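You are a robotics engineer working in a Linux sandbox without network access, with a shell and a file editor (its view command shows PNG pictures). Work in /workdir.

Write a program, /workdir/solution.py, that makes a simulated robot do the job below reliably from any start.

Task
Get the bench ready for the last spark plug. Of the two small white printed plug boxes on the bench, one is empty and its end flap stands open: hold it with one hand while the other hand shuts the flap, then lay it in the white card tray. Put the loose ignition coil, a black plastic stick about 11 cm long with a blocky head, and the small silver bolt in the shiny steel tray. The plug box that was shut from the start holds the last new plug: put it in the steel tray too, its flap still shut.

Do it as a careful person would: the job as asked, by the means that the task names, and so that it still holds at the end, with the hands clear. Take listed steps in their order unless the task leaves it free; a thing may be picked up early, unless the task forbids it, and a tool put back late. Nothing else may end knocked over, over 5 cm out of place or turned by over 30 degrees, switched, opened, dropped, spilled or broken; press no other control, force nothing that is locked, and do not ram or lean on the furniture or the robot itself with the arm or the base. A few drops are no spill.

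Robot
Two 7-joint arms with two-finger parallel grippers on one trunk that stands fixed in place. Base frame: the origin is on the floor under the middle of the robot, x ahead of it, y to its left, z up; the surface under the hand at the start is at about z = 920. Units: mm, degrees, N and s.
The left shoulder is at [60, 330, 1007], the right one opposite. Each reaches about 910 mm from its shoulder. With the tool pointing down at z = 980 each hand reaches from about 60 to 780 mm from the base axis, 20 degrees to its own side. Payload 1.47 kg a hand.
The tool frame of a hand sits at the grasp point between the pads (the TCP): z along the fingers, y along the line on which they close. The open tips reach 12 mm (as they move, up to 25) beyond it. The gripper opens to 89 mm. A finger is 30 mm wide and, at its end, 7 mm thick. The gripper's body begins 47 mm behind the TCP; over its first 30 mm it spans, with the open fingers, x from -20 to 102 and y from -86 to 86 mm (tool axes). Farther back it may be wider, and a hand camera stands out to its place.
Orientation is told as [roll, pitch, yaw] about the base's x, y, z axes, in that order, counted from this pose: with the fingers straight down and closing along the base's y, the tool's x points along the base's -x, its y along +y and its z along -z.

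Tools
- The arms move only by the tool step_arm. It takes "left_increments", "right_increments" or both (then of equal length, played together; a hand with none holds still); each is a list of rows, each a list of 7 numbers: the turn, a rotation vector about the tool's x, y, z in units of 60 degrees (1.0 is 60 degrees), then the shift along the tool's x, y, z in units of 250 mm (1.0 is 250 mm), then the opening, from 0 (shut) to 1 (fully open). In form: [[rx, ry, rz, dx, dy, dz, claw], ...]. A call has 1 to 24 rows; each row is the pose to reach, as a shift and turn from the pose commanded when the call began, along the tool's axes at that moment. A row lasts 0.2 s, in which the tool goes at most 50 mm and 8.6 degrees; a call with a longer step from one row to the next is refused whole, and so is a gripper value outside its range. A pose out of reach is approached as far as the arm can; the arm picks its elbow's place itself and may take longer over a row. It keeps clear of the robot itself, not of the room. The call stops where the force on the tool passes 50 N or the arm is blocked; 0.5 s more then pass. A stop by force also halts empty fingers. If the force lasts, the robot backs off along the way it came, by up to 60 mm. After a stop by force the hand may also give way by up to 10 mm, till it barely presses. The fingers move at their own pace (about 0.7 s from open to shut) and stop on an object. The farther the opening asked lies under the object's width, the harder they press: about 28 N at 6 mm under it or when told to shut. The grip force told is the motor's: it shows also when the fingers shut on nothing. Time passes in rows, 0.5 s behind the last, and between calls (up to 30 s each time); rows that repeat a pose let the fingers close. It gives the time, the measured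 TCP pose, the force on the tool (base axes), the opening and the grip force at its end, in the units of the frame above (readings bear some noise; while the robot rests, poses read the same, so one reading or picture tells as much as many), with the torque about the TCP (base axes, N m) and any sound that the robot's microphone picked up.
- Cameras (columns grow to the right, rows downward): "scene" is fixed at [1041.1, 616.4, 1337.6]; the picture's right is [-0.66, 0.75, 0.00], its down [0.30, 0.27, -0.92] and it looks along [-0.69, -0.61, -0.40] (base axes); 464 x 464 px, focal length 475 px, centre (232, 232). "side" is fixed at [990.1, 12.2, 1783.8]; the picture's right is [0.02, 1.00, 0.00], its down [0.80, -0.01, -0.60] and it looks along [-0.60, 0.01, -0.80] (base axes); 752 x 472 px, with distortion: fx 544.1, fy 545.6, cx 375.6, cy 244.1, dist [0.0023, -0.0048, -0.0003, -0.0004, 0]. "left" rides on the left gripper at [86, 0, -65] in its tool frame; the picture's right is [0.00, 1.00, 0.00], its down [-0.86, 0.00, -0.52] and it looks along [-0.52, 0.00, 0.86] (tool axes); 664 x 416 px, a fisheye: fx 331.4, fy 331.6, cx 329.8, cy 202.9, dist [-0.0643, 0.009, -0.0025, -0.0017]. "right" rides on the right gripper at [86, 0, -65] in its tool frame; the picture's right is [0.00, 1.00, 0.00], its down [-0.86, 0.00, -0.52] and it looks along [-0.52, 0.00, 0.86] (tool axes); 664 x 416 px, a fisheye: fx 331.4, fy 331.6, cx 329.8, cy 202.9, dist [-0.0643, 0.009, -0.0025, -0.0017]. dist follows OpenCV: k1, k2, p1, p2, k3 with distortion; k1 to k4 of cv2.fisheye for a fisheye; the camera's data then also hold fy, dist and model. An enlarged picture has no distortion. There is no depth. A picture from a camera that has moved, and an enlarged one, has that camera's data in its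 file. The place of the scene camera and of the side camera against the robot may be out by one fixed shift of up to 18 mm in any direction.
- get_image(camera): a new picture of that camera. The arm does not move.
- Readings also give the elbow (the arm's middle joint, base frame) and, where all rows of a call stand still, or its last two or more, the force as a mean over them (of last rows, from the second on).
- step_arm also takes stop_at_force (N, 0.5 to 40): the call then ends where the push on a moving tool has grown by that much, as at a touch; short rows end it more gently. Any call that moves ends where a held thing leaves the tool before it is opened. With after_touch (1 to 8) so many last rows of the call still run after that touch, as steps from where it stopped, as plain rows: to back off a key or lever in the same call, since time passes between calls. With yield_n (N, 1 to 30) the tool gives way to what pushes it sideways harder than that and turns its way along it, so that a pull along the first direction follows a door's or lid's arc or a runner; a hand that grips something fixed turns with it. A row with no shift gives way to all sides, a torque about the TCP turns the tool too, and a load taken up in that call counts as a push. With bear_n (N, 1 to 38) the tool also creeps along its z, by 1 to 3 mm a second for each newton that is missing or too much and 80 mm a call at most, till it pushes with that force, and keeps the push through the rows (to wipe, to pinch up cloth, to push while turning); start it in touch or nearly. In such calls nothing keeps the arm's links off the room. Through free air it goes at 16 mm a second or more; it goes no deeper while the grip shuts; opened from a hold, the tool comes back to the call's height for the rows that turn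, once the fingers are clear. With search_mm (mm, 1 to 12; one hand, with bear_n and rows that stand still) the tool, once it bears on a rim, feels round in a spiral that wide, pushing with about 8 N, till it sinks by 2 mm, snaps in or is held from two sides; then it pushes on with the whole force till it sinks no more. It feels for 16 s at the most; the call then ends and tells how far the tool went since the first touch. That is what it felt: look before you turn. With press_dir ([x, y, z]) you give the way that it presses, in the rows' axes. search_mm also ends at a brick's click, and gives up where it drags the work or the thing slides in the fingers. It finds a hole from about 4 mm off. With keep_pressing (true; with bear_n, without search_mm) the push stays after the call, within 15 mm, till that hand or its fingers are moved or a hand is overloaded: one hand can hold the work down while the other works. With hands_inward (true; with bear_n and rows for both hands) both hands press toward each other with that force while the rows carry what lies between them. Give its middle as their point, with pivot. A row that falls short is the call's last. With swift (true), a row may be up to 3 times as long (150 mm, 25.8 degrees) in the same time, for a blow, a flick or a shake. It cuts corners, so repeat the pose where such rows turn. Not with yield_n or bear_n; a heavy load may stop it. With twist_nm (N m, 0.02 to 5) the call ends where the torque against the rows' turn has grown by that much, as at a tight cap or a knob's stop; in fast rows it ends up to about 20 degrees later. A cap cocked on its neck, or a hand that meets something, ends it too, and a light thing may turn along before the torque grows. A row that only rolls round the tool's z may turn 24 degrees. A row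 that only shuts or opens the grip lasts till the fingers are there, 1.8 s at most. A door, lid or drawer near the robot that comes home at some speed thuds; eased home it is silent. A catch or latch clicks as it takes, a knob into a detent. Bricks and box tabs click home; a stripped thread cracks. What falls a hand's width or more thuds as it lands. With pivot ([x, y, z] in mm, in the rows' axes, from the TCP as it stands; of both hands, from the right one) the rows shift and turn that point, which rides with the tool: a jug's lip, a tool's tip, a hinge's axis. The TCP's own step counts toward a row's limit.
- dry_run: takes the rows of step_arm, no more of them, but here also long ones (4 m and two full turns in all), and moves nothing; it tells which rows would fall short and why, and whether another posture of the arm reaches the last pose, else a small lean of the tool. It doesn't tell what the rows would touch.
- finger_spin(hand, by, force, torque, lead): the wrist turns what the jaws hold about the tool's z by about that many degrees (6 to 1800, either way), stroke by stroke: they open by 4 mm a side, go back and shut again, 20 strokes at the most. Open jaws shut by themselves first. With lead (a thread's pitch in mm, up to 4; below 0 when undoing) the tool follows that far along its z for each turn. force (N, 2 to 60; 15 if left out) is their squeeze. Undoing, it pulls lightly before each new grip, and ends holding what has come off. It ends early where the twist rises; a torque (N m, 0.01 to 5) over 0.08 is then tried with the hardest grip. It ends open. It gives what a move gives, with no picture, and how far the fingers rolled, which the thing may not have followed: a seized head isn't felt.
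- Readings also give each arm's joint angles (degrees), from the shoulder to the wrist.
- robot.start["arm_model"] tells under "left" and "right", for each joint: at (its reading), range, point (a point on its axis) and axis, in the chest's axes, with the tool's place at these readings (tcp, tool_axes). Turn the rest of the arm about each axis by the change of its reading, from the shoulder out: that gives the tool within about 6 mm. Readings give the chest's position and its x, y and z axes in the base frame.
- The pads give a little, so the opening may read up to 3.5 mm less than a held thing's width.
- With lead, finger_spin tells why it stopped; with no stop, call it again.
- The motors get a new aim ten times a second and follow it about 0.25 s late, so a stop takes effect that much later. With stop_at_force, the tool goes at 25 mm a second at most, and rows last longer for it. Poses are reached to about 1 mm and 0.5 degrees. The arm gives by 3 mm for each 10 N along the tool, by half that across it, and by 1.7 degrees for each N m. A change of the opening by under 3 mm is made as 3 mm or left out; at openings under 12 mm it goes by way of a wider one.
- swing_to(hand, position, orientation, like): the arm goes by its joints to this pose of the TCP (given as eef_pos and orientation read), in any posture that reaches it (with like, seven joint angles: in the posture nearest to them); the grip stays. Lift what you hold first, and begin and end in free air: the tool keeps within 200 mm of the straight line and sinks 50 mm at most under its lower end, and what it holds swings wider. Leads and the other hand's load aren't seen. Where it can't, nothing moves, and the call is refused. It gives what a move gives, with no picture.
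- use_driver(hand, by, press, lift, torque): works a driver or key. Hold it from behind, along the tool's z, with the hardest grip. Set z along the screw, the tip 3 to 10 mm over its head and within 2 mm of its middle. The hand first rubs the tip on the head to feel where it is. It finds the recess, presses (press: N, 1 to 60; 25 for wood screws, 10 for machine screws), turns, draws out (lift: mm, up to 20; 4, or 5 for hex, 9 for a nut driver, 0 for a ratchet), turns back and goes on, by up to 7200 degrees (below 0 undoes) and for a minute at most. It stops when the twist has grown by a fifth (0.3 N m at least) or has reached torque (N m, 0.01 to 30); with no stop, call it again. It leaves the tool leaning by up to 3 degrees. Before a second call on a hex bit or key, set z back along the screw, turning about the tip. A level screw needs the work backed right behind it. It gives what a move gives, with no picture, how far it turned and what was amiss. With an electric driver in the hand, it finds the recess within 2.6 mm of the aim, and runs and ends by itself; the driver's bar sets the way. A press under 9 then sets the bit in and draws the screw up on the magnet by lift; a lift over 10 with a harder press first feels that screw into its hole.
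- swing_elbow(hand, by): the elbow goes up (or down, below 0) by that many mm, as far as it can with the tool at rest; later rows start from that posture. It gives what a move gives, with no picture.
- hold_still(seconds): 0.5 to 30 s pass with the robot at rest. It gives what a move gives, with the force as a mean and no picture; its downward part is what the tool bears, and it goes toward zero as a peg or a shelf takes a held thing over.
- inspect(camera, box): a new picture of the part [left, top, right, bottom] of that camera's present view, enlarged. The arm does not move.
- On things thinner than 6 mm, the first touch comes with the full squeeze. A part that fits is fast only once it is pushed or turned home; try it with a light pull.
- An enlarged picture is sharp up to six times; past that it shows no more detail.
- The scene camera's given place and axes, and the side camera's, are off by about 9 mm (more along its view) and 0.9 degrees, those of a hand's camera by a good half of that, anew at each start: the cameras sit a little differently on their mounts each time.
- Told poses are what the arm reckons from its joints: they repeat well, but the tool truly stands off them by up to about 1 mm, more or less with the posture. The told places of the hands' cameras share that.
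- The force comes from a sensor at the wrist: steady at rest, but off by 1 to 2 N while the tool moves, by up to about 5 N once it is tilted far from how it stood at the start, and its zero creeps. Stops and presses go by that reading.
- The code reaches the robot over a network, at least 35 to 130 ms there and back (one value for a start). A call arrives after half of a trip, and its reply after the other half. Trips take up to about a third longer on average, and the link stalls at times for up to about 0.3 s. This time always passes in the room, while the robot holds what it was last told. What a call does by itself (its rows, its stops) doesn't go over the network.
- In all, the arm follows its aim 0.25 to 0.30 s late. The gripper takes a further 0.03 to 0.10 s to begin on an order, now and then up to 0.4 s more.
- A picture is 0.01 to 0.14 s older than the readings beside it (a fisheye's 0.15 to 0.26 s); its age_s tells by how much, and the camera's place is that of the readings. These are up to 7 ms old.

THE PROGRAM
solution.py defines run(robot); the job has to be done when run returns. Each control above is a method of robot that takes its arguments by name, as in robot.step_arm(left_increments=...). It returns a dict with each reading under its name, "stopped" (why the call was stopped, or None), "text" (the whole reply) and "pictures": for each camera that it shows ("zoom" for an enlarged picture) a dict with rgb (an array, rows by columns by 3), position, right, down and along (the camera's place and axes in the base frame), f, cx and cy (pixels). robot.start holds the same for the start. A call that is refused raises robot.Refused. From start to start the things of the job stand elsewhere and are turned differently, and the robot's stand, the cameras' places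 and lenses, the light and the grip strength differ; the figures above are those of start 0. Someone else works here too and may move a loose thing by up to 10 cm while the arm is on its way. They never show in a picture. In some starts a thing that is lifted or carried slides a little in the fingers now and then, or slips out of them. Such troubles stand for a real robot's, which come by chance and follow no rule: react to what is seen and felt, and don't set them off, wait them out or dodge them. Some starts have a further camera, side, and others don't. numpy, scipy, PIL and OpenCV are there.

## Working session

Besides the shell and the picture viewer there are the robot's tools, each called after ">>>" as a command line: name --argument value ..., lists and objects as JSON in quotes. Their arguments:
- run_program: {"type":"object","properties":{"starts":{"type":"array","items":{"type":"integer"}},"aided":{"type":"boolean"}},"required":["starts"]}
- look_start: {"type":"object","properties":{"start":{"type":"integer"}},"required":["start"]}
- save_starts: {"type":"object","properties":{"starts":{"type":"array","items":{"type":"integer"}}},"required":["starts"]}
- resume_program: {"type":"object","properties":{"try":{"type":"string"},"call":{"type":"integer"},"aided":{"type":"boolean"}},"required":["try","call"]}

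Start 0 reads:
clock: 0.0
left_eef_pos: [386.5, 62.2, 1183.3]
left_orientation: [0.0, 0.0, 0.0]
left_contact_force: [0.0, 0.0, 0.0]
left_moment: [0.0, 0.0, 0.0]
left_finger_gap: 88.8
left_grasp_force: 0.1
left_joint angles: [36.7, -6.6, 2.3, 88.3, 0.3, 98.3, -140.9]
left_elbow: [73.9, 317.0, 1303.9]
right_eef_pos: [327.1, -329.8, 1183.7]
right_orientation: [0.0, 0.0, 0.0]
right_contact_force: [0.0, 0.0, 0.0]
right_moment: [0.0, 0.0, 0.0]
right_finger_gap: 88.8
right_grasp_force: 0.1
right_joint angles: [70.6, -50.2, -31.7, 109.5, -26.1, 113.8, -142.2]
right_elbow: [21.2, -524.9, 1228.9]
chest position: [-0.0, 0.0, 1007.1]
chest axes: [[1.0, 0.0, 0.0], [0.0, 1.0, 0.0], [0.0, 0.0, 1.0]]
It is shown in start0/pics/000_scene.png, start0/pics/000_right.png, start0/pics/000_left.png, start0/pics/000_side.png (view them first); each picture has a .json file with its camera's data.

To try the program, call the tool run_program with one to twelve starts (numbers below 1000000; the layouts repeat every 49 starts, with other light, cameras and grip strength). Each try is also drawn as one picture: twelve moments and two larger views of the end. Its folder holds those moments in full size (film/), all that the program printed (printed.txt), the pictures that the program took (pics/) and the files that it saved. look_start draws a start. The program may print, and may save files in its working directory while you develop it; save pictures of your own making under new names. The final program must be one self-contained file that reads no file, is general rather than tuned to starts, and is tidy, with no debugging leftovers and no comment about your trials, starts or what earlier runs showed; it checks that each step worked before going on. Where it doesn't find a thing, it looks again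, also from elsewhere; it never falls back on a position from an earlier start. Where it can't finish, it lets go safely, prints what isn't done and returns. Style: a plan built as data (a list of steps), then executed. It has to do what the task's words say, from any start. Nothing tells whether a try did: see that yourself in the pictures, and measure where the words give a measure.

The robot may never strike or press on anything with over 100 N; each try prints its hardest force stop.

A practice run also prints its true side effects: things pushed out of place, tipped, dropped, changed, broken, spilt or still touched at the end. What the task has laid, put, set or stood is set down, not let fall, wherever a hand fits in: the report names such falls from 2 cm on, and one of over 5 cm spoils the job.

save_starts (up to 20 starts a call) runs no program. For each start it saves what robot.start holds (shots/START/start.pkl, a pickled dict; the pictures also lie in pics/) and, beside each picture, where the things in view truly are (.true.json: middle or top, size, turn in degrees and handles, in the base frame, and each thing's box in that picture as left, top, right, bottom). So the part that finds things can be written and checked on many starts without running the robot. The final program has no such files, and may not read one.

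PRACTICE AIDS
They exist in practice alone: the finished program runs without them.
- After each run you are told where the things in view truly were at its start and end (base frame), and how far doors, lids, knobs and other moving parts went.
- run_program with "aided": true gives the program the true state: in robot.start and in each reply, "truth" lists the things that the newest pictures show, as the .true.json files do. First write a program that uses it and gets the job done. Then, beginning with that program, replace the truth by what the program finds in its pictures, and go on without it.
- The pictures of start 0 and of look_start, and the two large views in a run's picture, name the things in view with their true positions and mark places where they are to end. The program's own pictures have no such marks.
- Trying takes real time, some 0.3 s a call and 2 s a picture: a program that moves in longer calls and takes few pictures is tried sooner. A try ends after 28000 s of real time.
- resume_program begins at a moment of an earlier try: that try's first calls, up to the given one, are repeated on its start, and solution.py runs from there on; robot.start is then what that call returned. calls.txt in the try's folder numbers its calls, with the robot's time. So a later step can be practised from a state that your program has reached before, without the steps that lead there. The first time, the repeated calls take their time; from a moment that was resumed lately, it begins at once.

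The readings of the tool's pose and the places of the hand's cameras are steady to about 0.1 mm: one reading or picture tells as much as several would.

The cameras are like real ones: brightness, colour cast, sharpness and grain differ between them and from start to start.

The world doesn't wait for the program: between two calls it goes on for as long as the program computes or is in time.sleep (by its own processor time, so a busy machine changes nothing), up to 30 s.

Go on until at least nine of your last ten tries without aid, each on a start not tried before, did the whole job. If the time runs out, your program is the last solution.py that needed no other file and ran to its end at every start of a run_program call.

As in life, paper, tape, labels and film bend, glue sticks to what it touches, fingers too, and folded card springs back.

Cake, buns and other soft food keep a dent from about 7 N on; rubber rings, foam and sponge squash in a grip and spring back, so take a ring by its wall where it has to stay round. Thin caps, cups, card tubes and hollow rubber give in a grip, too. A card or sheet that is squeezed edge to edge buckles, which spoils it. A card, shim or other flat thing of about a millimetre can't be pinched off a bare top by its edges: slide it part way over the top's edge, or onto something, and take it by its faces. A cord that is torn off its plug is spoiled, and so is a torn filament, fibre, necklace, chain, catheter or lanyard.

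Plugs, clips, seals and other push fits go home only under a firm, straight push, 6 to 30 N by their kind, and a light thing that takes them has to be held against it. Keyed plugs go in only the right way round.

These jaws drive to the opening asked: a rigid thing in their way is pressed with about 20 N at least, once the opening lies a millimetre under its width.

```bash
cd /workdir; ls -laR . | head -50; for f in start0/pics/*.json; do echo $f; cat $f; echo; done; nproc; free -g; python3 -V; python3 -c "import cv2, scipy, numpy; print(cv2.__version__, scipy.__version__, numpy.__version__)"; pip list 2>/dev/null
```

```text
.:
total 16
drwxr-xr-x  4 agent agent 4096 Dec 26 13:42 .
drwxr-xr-x 22 root  root  4096 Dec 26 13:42 ..
drwxr-xr-x  2 agent agent 4096 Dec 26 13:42 pics
drwxr-xr-x  3 agent agent 4096 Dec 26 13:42 start0

./pics:
total 8
drwxr-xr-x 2 agent agent 4096 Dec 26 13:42 .
drwxr-xr-x 4 agent agent 4096 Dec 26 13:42 ..

./start0:
total 12
drwxr-xr-x 3 agent agent 4096 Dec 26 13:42 .
drwxr-xr-x 4 agent agent 4096 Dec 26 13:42 ..
drwxr-xr-x 2 agent agent 4096 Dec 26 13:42 pics

./start0/pics:
total 1716
drwxr-xr-x 2 agent agent   4096 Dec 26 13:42 .
drwxr-xr-x 3 agent agent   4096 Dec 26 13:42 ..
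-rw-r--r-- 1 agent agent    268 Jan  1  1970 000_left.json
-rw-r--r-- 1 agent agent 414439 Jan  1  1970 000_left.png
-rw-r--r-- 1 agent agent    269 Jan  1  1970 000_right.json
-rw-r--r-- 1 agent agent 448197 Jan  1  1970 000_right.png
-rw-r--r-- 1 agent agent    197 Jan  1  1970 000_scene.json
-rw-r--r-- 1 agent agent 375268 Jan  1  1970 000_scene.png
-rw-r--r-- 1 agent agent    273 Jan  1  1970 000_side.json
-rw-r--r-- 1 agent agent 486459 Jan  1  1970 000_side.png
start0/pics/000_left.json
{"position": [300.3, 62.5, 1247.3], "right": [-0.0013, 1.0, -0.0008], "down": [0.856, 0.0015, 0.5169], "along": [0.5169, 0.0001, -0.856], "f": 331.4, "cx": 329.8, "cy": 202.9, "fy": 331.6, "dist": [-0.0643, 0.009, -0.0025, -0.0017], "model": "fisheye", "age_s": 0.176}
start0/pics/000_right.json
{"position": [240.8, -329.6, 1247.6], "right": [-0.0028, 1.0, -0.001], "down": [0.856, 0.0029, 0.5169], "along": [0.5169, 0.0007, -0.856], "f": 331.4, "cx": 329.8, "cy": 202.9, "fy": 331.6, "dist": [-0.0643, 0.009, -0.0025, -0.0017], "model": "fisheye", "age_s": 0.199}
start0/pics/000_scene.json
{"position": [1041.1, 616.4, 1337.6], "right": [-0.6624, 0.7492, 0.0], "down": [0.3009, 0.2661, -0.9158], "along": [-0.6861, -0.6066, -0.4017], "f": 475.3, "cx": 232.0, "cy": 232.0, "age_s": 0.081}
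start0/pics/000_side.json
{"position": [990.1, 12.2, 1783.8], "right": [0.0152, 0.9999, 0.0], "down": [0.8032, -0.0122, -0.5956], "along": [-0.5955, 0.009, -0.8033], "f": 544.1, "cx": 375.6, "cy": 244.1, "fy": 545.6, "dist": [0.0023, -0.0048, -0.0003, -0.0004, 0], "model": "radial", "age_s": 0.098}
2
               total        used        free      shared  buff/cache   available
Mem:               3           0           3           0           0           3
Swap:              0           0           0
Python 3.13.15
4.12.0 1.16.1 2.3.5
```

View /workdir/start0/pics/000_scene.png

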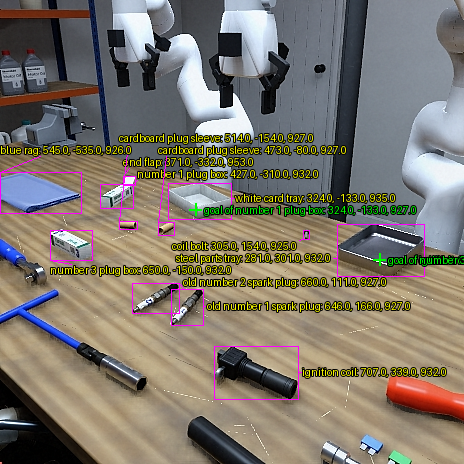

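View /workdir/start0/pics/000_side.png

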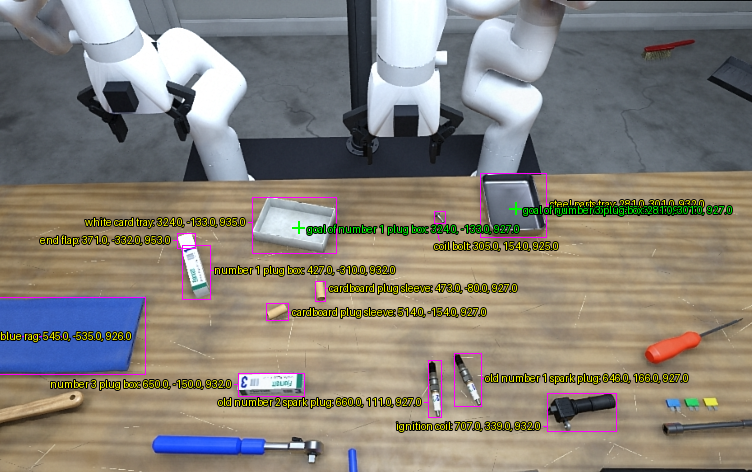

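View /workdir/start0/pics/000_left.png

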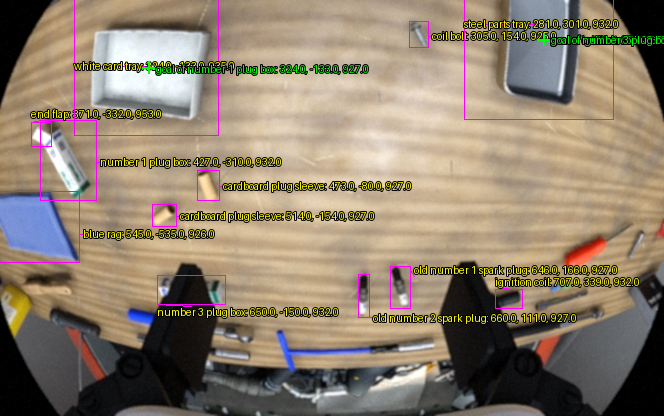

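View /workdir/start0/pics/000_right.png

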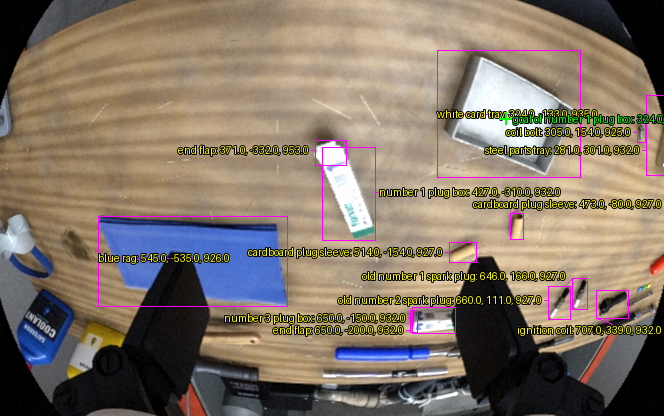

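>>> save_starts --starts '[0,1,2,3,4,5,6,7,8,9,10,11,12,13,14,15,16,17,18,19]'

```text
shots/0: start.pkl, pics/000_scene.true.json, pics/000_right.true.json, pics/000_left.true.json, pics/000_side.true.json
shots/1: start.pkl, pics/000_scene.true.json, pics/000_right.true.json, pics/000_left.true.json, pics/000_side.true.json
shots/2: start.pkl, pics/000_scene.true.json, pics/000_right.true.json, pics/000_left.true.json, pics/000_side.true.json
shots/3: start.pkl, pics/000_scene.true.json, pics/000_right.true.json, pics/000_left.true.json, pics/000_side.true.json
shots/4: start.pkl, pics/000_scene.true.json, pics/000_right.true.json, pics/000_left.true.json, pics/000_side.true.json
shots/5: start.pkl, pics/000_scene.true.json, pics/000_right.true.json, pics/000_left.true.json, pics/000_side.true.json
shots/6: start.pkl, pics/000_scene.true.json, pics/000_right.true.json, pics/000_left.true.json, pics/000_side.true.json
shots/7: start.pkl, pics/000_scene.true.json, pics/000_right.true.json, pics/000_left.true.json, pics/000_side.true.json
shots/8: start.pkl, pics/000_scene.true.json, pics/000_right.true.json, pics/000_left.true.json, pics/000_side.true.json
shots/9: start.pkl, pics/000_scene.true.json, pics/000_right.true.json, pics/000_left.true.json, pics/000_side.true.json
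shots/10: start.pkl, pics/000_scene.true.json, pics/000_right.true.json, pics/000_left.true.json, pics/000_side.true.json
shots/11: start.pkl, pics/000_scene.true.json, pics/000_right.true.json, pics/000_left.true.json, pics/000_side.true.json
shots/12: start.pkl, pics/000_scene.true.json, pics/000_right.true.json, pics/000_left.true.json, pics/000_side.true.json
shots/13: start.pkl, pics/000_scene.true.json, pics/000_right.true.json, pics/000_left.true.json, pics/000_side.true.json
shots/14: start.pkl, pics/000_scene.true.json, pics/000_right.true.json, pics/000_left.true.json, pics/000_side.true.json
shots/15: start.pkl, pics/000_scene.true.json, pics/000_right.true.json, pics/000_left.true.json, pics/000_side.true.json
shots/16: start.pkl, pics/000_scene.true.json, pics/000_right.true.json, pics/000_left.true.json, pics/000_side.true.json
shots/17: start.pkl, pics/000_scene.true.json, pics/000_right.true.json, pics/000_left.true.json, pics/000_side.true.json
shots/18: start.pkl, pics/000_scene.true.json, pics/000_right.true.json, pics/000_left.true.json, pics/000_side.true.json
shots/19: start.pkl, pics/000_scene.true.json, pics/000_right.true.json, pics/000_left.true.json, pics/000_side.true.json
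```

```bash
cd /workdir; ls -R shots/0 shots/1; cat shots/0/pics/000_side.true.json; echo; python3 -c "
import pickle
s=pickle.load(open('shots/0/start.pkl','rb'))
for k,v in s.items():
    if k=='pictures':
        for c,p in v.items(): print(c,{a:(b.shape if a=='rgb' else b) for a,b in p.items()})
    else: print(repr(k),v)
"; ls shots/*/pics/*side.png
```

```text
shots/0:
pics
start.pkl

shots/0/pics:
000_left.json
000_left.png
000_left.true.json
000_right.json
000_right.png
000_right.true.json
000_scene.json
000_scene.png
000_scene.true.json
000_side.json
000_side.png
000_side.true.json

shots/1:
pics
start.pkl

shots/1/pics:
000_left.json
000_left.png
000_left.true.json
000_right.json
000_right.png
000_right.true.json
000_scene.json
000_scene.png
000_scene.true.json
000_side.json
000_side.png
000_side.true.json
{"time_s": 0.0, "things": [{"name": "number 1 plug box", "centre": [427.0, -310.0, 932.0], "size": [100.0, 25.0, 25.0], "yaw": -158.0, "tilt": 0, "foot_top_z": [920.0, 945.0], "box": [182, 245, 210, 299]}, {"name": "end flap", "centre": [371.0, -332.0, 953.0], "handles": [[365.0, -335.0, 959.0]], "moves": "turns", "axis": [-0.37, 0.93, 0.0], "pivot": [380.0, -329.0, 945.0], "now": 130.0, "shut_open": [0.0, 170.0], "box": [177, 233, 195, 248]}, {"name": "white card tray", "centre": [324.0, -133.0, 935.0], "size": [140.0, 90.0, 30.0], "yaw": 76.0, "tilt": 0, "foot_top_z": [920.0, 950.0], "box": [252, 197, 336, 253]}, {"name": "coil bolt", "centre": [305.0, 154.0, 925.0], "size": [12.0, 12.0, 27.0], "yaw": -90.0, "tilt": 81, "foot_top_z": [916.0, 934.0], "box": [434, 211, 445, 223]}, {"name": "steel parts tray", "centre": [281.0, 301.0, 932.0], "size": [150.0, 110.0, 25.0], "yaw": 0.0, "tilt": 0, "foot_top_z": [920.0, 945.0], "box": [480, 173, 546, 237]}, {"name":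 "ignition coil", "centre": [707.0, 339.0, 932.0], "size": [25.0, 48.0, 105.0], "yaw": -82.0, "tilt": 89, "foot_top_z": [918.0, 946.0], "box": [547, 393, 616, 431]}, {"name": "number 3 plug box", "centre": [650.0, -150.0, 932.0], "size": [100.0, 25.0, 25.0], "yaw": -90.0, "tilt": 0, "foot_top_z": [920.0, 945.0], "box": [238, 373, 304, 396]}, {"name": "cardboard plug sleeve", "centre": [473.0, -80.0, 927.0], "size": [16.0, 16.0, 33.0], "yaw": -80.0, "tilt": 90, "foot_top_z": [917.0, 938.0], "box": [315, 281, 325, 301]}, {"name": "cardboard plug sleeve", "centre": [514.0, -154.0, 927.0], "size": [16.0, 16.0, 33.0], "yaw": -150.0, "tilt": 90, "foot_top_z": [917.0, 938.0], "box": [266, 303, 288, 320]}, {"name": "old number 2 spark plug", "centre": [660.0, 111.0, 927.0], "size": [16.0, 15.0, 92.0], "yaw": 96.0, "tilt": 92, "foot_top_z": [914.0, 940.0], "box": [428, 360, 441, 417]}, {"name": "old number 1 spark plug", "centre": [646.0, 166.0, 927.0], "size": [16.0, 15.0, 92.0], "yaw": 113.0, "tilt": 92, "foot_top_z": [914.0, 940.0], "box": [454, 353, 481, 406]}, {"name": "blue rag", "centre": [545.0, -535.0, 926.0], "corners": [[614.0, -674.0, 923.0], [615.0, -393.0, 923.0], [476.0, -396.0, 923.0], [473.0, -677.0, 923.0]], "top_z": 933.0, "own_corners": [[473.0, -677.0, 923.0], [478.0, -676.0, 929.0], [480.0, -395.0, 929.0], [476.0, -396.0, 923.0]], "lies_open": 0.53, "box": [-13, 297, 145, 374]}, {"name": "end flap", "centre": [650.0, -200.0, 932.0], "handles": [[650.0, -201.0, 924.0]], "moves": "turns", "axis": [-1.0, 0.0, 0.0], "pivot": [650.0, -201.0, 945.0], "now": 0.0, "shut_open": [0.0, 170.0]}]}
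'stopped' None
'text' clock: 0.0
left_eef_pos: [386.5, 62.2, 1183.3]
left_orientation: [0.0, 0.0, 0.0]
left_contact_force: [0.0, 0.0, 0.0]
left_moment: [0.0, 0.0, 0.0]
left_finger_gap: 88.8
left_grasp_force: 0.1
left_joint angles: [36.7, -6.6, 2.3, 88.3, 0.3, 98.3, -140.9]
left_elbow: [73.9, 317.0, 1303.9]
right_eef_pos: [327.1, -329.8, 1183.7]
right_orientation: [0.0, 0.0, 0.0]
right_contact_force: [0.0, 0.0, 0.0]
right_moment: [0.0, 0.0, 0.0]
right_finger_gap: 88.8
right_grasp_force: 0.1
right_joint angles: [70.6, -50.2, -31.7, 109.5, -26.1, 113.8, -142.2]
right_elbow: [21.2, -524.9, 1228.9]
chest position: [-0.0, 0.0, 1007.1]
chest axes: [[1.0, 0.0, 0.0], [0.0, 1.0, 0.0], [0.0, 0.0, 1.0]]
'clock' 0.0
'left_eef_pos' [386.5, 62.2, 1183.3]
'left_orientation' [0.0, 0.0, 0.0]
'left_contact_force' [0.0, 0.0, 0.0]
'left_moment' [0.0, 0.0, 0.0]
'left_finger_gap' 88.8
'left_grasp_force' 0.1
'left_joint angles' [36.7, -6.6, 2.3, 88.3, 0.3, 98.3, -140.9]
'left_elbow' [73.9, 317.0, 1303.9]
'right_eef_pos' [327.1, -329.8, 1183.7]
'right_orientation' [0.0, 0.0, 0.0]
'right_contact_force' [0.0, 0.0, 0.0]
'right_moment' [0.0, 0.0, 0.0]
'right_finger_gap' 88.8
'right_grasp_force' 0.1
'right_joint angles' [70.6, -50.2, -31.7, 109.5, -26.1, 113.8, -142.2]
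'right_elbow' [21.2, -524.9, 1228.9]
'chest position' [-0.0, 0.0, 1007.1]
'chest axes' [[1.0, 0.0, 0.0], [0.0, 1.0, 0.0], [0.0, 0.0, 1.0]]
scene {'position': array([1041.1,  616.4, 1337.6]), 'right': array([-0.6624,  0.7492,  0.    ]), 'down': array([ 0.3009,  0.2661, -0.9158]), 'along': array([-0.6861, -0.6066, -0.4017]), 'f': 475.3, 'cx': 232.0, 'cy': 232.0, 'age_s': 0.081, 'rgb': (464, 464, 3)}
right {'position': array([ 240.8, -329.6, 1247.6]), 'right': array([-0.0028,  1.    , -0.001 ]), 'down': array([0.856 , 0.0029, 0.5169]), 'along': array([ 5.169e-01,  7.000e-04, -8.560e-01]), 'f': 331.4, 'cx': 329.8, 'cy': 202.9, 'fy': 331.6, 'dist': array([-0.0643,  0.009 , -0.0025, -0.0017]), 'model': 'fisheye', 'age_s': 0.199, 'rgb': (416, 664, 3)}
left {'position': array([ 300.3,   62.5, 1247.3]), 'right': array([-1.3e-03,  1.0e+00, -8.0e-04]), 'down': array([0.856 , 0.0015, 0.5169]), 'along': array([ 5.169e-01,  1.000e-04, -8.560e-01]), 'f': 331.4, 'cx': 329.8, 'cy': 202.9, 'fy': 331.6, 'dist': array([-0.0643,  0.009 , -0.0025, -0.0017]), 'model': 'fisheye', 'age_s': 0.176, 'rgb': (416, 664, 3)}
side {'position': array([ 990.1,   12.2, 1783.8]), 'right': array([0.0152, 0.9999, 0.    ]), 'down': array([ 0.8032, -0.0122, -0.5956]), 'along': array([-0.5955,  0.009 , -0.8033]), 'f': 544.1, 'cx': 375.6, 'cy': 244.1, 'fy': 545.6, 'dist': array([ 0.0023, -0.0048, -0.0003, -0.0004,  0.    ]), 'model': 'radial', 'age_s': 0.098, 'rgb': (472, 752, 3)}
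'arm_model' {'left': {'at': [36.74, -6.58, 2.34, 88.28, 0.26, 98.32, -140.93], 'range': [[-175.0, 175.0], [-116.0, 118.0], [-175.0, 175.0], [-3.0, 181.0], [-175.0, 175.0], [-95.0, 178.0], [-175.0, 175.0]], 'point': [[60.0, 330.0, 0.0], [60.0, 330.0, 0.0], [33.1, 350.1, 291.1], [73.6, 317.2, 297.1], [327.7, 110.2, 423.2], [327.7, 110.2, 423.2], [386.6, 62.3, 326.1]], 'axis': [[0.0, 0.0, -1.0], [0.5982, 0.8013, 0.0], [0.0918, -0.0685, -0.9934], [0.6302, 0.7764, 0.0047], [-0.7679, 0.6242, -0.1442], [0.6307, 0.776, 0.0002], [0.0002, -0.0004, 1.0]], 'slides': [False, False, False, False, False, False, False], 'tcp': [386.6, 62.3, 176.3], 'tool_axes': [[-1.0, 0.0005, 0.0002], [0.0005, 1.0, 0.0004], [-0.0002, 0.0004, -1.0]]}, 'right': {'at': [70.57, -50.21, -31.67, 109.49, -26.14, 113.75, -142.2], 'range': [[-175.0, 175.0], [-116.0, 118.0], [-175.0, 175.0], [-3.0, 181.0], [-175.0, 175.0], [-95.0, 178.0], [-175.0, 175.0]], 'point': [[60.0, -330.0, 0.0], [60.0, -330.0, 0.0], [-14.9, -542.3, 187.5], [20.6, -524.5, 221.9], [267.0, -376.4, 423.5], [267.0, -376.4, 423.5], [327.0, -329.7, 326.5]], 'axis': [[0.0, 0.0, 1.0], [-0.9431, 0.3326, 0.0], [-0.2555, -0.7246, 0.64], [-0.6909, 0.6, 0.4034], [0.7228, 0.5614, 0.4029], [-0.6135, 0.7897, 0.0003], [0.0, 0.0003, -1.0]], 'slides': [False, False, False, False, False, False, False], 'tcp': [327.0, -329.7, 176.7], 'tool_axes': [[-1.0, -0.0008, 0.0], [-0.0008, 1.0, 0.0003], [0.0, 0.0003, -1.0]]}}
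shots/0/pics/000_side.png
shots/1/pics/000_side.png
shots/10/pics/000_side.png
shots/11/pics/000_side.png
shots/12/pics/000_side.png
shots/13/pics/000_side.png
shots/14/pics/000_side.png
shots/15/pics/000_side.png
shots/16/pics/000_side.png
shots/17/pics/000_side.png
shots/18/pics/000_side.png
shots/19/pics/000_side.png
shots/2/pics/000_side.png
shots/3/pics/000_side.png
shots/4/pics/000_side.png
shots/5/pics/000_side.png
shots/6/pics/000_side.png
shots/7/pics/000_side.png
shots/8/pics/000_side.png
shots/9/pics/000_side.png
```

>>> save_starts --starts '[20,21,22,23,24,25,26,27,28,29,30,31,32,33,34,35,36,37,38,39]'

```text
shots/20: start.pkl, pics/000_scene.true.json, pics/000_right.true.json, pics/000_left.true.json, pics/000_side.true.json
shots/21: start.pkl, pics/000_scene.true.json, pics/000_right.true.json, pics/000_left.true.json, pics/000_side.true.json
shots/22: start.pkl, pics/000_scene.true.json, pics/000_right.true.json, pics/000_left.true.json, pics/000_side.true.json
shots/23: start.pkl, pics/000_scene.true.json, pics/000_right.true.json, pics/000_left.true.json, pics/000_side.true.json
shots/24: start.pkl, pics/000_scene.true.json, pics/000_right.true.json, pics/000_left.true.json, pics/000_side.true.json
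shots/25: start.pkl, pics/000_scene.true.json, pics/000_right.true.json, pics/000_left.true.json, pics/000_side.true.json
shots/26: start.pkl, pics/000_scene.true.json, pics/000_right.true.json, pics/000_left.true.json, pics/000_side.true.json
shots/27: start.pkl, pics/000_scene.true.json, pics/000_right.true.json, pics/000_left.true.json, pics/000_side.true.json
shots/28: start.pkl, pics/000_scene.true.json, pics/000_right.true.json, pics/000_left.true.json, pics/000_side.true.json
shots/29: start.pkl, pics/000_scene.true.json, pics/000_right.true.json, pics/000_left.true.json, pics/000_side.true.json
shots/30: start.pkl, pics/000_scene.true.json, pics/000_right.true.json, pics/000_left.true.json, pics/000_side.true.json
shots/31: start.pkl, pics/000_scene.true.json, pics/000_right.true.json, pics/000_left.true.json, pics/000_side.true.json
shots/32: start.pkl, pics/000_scene.true.json, pics/000_right.true.json, pics/000_left.true.json, pics/000_side.true.json
shots/33: start.pkl, pics/000_scene.true.json, pics/000_right.true.json, pics/000_left.true.json, pics/000_side.true.json
shots/34: start.pkl, pics/000_scene.true.json, pics/000_right.true.json, pics/000_left.true.json, pics/000_side.true.json
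shots/35: start.pkl, pics/000_scene.true.json, pics/000_right.true.json, pics/000_left.true.json, pics/000_side.true.json
shots/36: start.pkl, pics/000_scene.true.json, pics/000_right.true.json, pics/000_left.true.json, pics/000_side.true.json
shots/37: start.pkl, pics/000_scene.true.json, pics/000_right.true.json, pics/000_left.true.json, pics/000_side.true.json
shots/38: start.pkl, pics/000_scene.true.json, pics/000_right.true.json, pics/000_left.true.json, pics/000_side.true.json
shots/39: start.pkl, pics/000_scene.true.json, pics/000_right.true.json, pics/000_left.true.json, pics/000_side.true.json
```

>>> save_starts --starts '[40,41,42,43,44,45,46,47,48,49,50,51,52,53,54,55,56,57,58,59]'

```text
shots/40: start.pkl, pics/000_scene.true.json, pics/000_right.true.json, pics/000_left.true.json, pics/000_side.true.json
shots/41: start.pkl, pics/000_scene.true.json, pics/000_right.true.json, pics/000_left.true.json, pics/000_side.true.json
shots/42: start.pkl, pics/000_scene.true.json, pics/000_right.true.json, pics/000_left.true.json, pics/000_side.true.json
shots/43: start.pkl, pics/000_scene.true.json, pics/000_right.true.json, pics/000_left.true.json, pics/000_side.true.json
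shots/44: start.pkl, pics/000_scene.true.json, pics/000_right.true.json, pics/000_left.true.json, pics/000_side.true.json
shots/45: start.pkl, pics/000_scene.true.json, pics/000_right.true.json, pics/000_left.true.json, pics/000_side.true.json
shots/46: start.pkl, pics/000_scene.true.json, pics/000_right.true.json, pics/000_left.true.json, pics/000_side.true.json
shots/47: start.pkl, pics/000_scene.true.json, pics/000_right.true.json, pics/000_left.true.json, pics/000_side.true.json
shots/48: start.pkl, pics/000_scene.true.json, pics/000_right.true.json, pics/000_left.true.json, pics/000_side.true.json
shots/49: start.pkl, pics/000_scene.true.json, pics/000_right.true.json, pics/000_left.true.json, pics/000_side.true.json
shots/50: start.pkl, pics/000_scene.true.json, pics/000_right.true.json, pics/000_left.true.json, pics/000_side.true.json
shots/51: start.pkl, pics/000_scene.true.json, pics/000_right.true.json, pics/000_left.true.json, pics/000_side.true.json
shots/52: start.pkl, pics/000_scene.true.json, pics/000_right.true.json, pics/000_left.true.json, pics/000_side.true.json
shots/53: start.pkl, pics/000_scene.true.json, pics/000_right.true.json, pics/000_left.true.json, pics/000_side.true.json
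shots/54: start.pkl, pics/000_scene.true.json, pics/000_right.true.json, pics/000_left.true.json, pics/000_side.true.json
shots/55: start.pkl, pics/000_scene.true.json, pics/000_right.true.json, pics/000_left.true.json, pics/000_side.true.json
shots/56: start.pkl, pics/000_scene.true.json, pics/000_right.true.json, pics/000_left.true.json, pics/000_side.true.json
shots/57: start.pkl, pics/000_scene.true.json, pics/000_right.true.json, pics/000_left.true.json, pics/000_side.true.json
shots/58: start.pkl, pics/000_scene.true.json, pics/000_right.true.json, pics/000_left.true.json, pics/000_side.true.json
shots/59: start.pkl, pics/000_scene.true.json, pics/000_right.true.json, pics/000_left.true.json, pics/000_side.true.json
```

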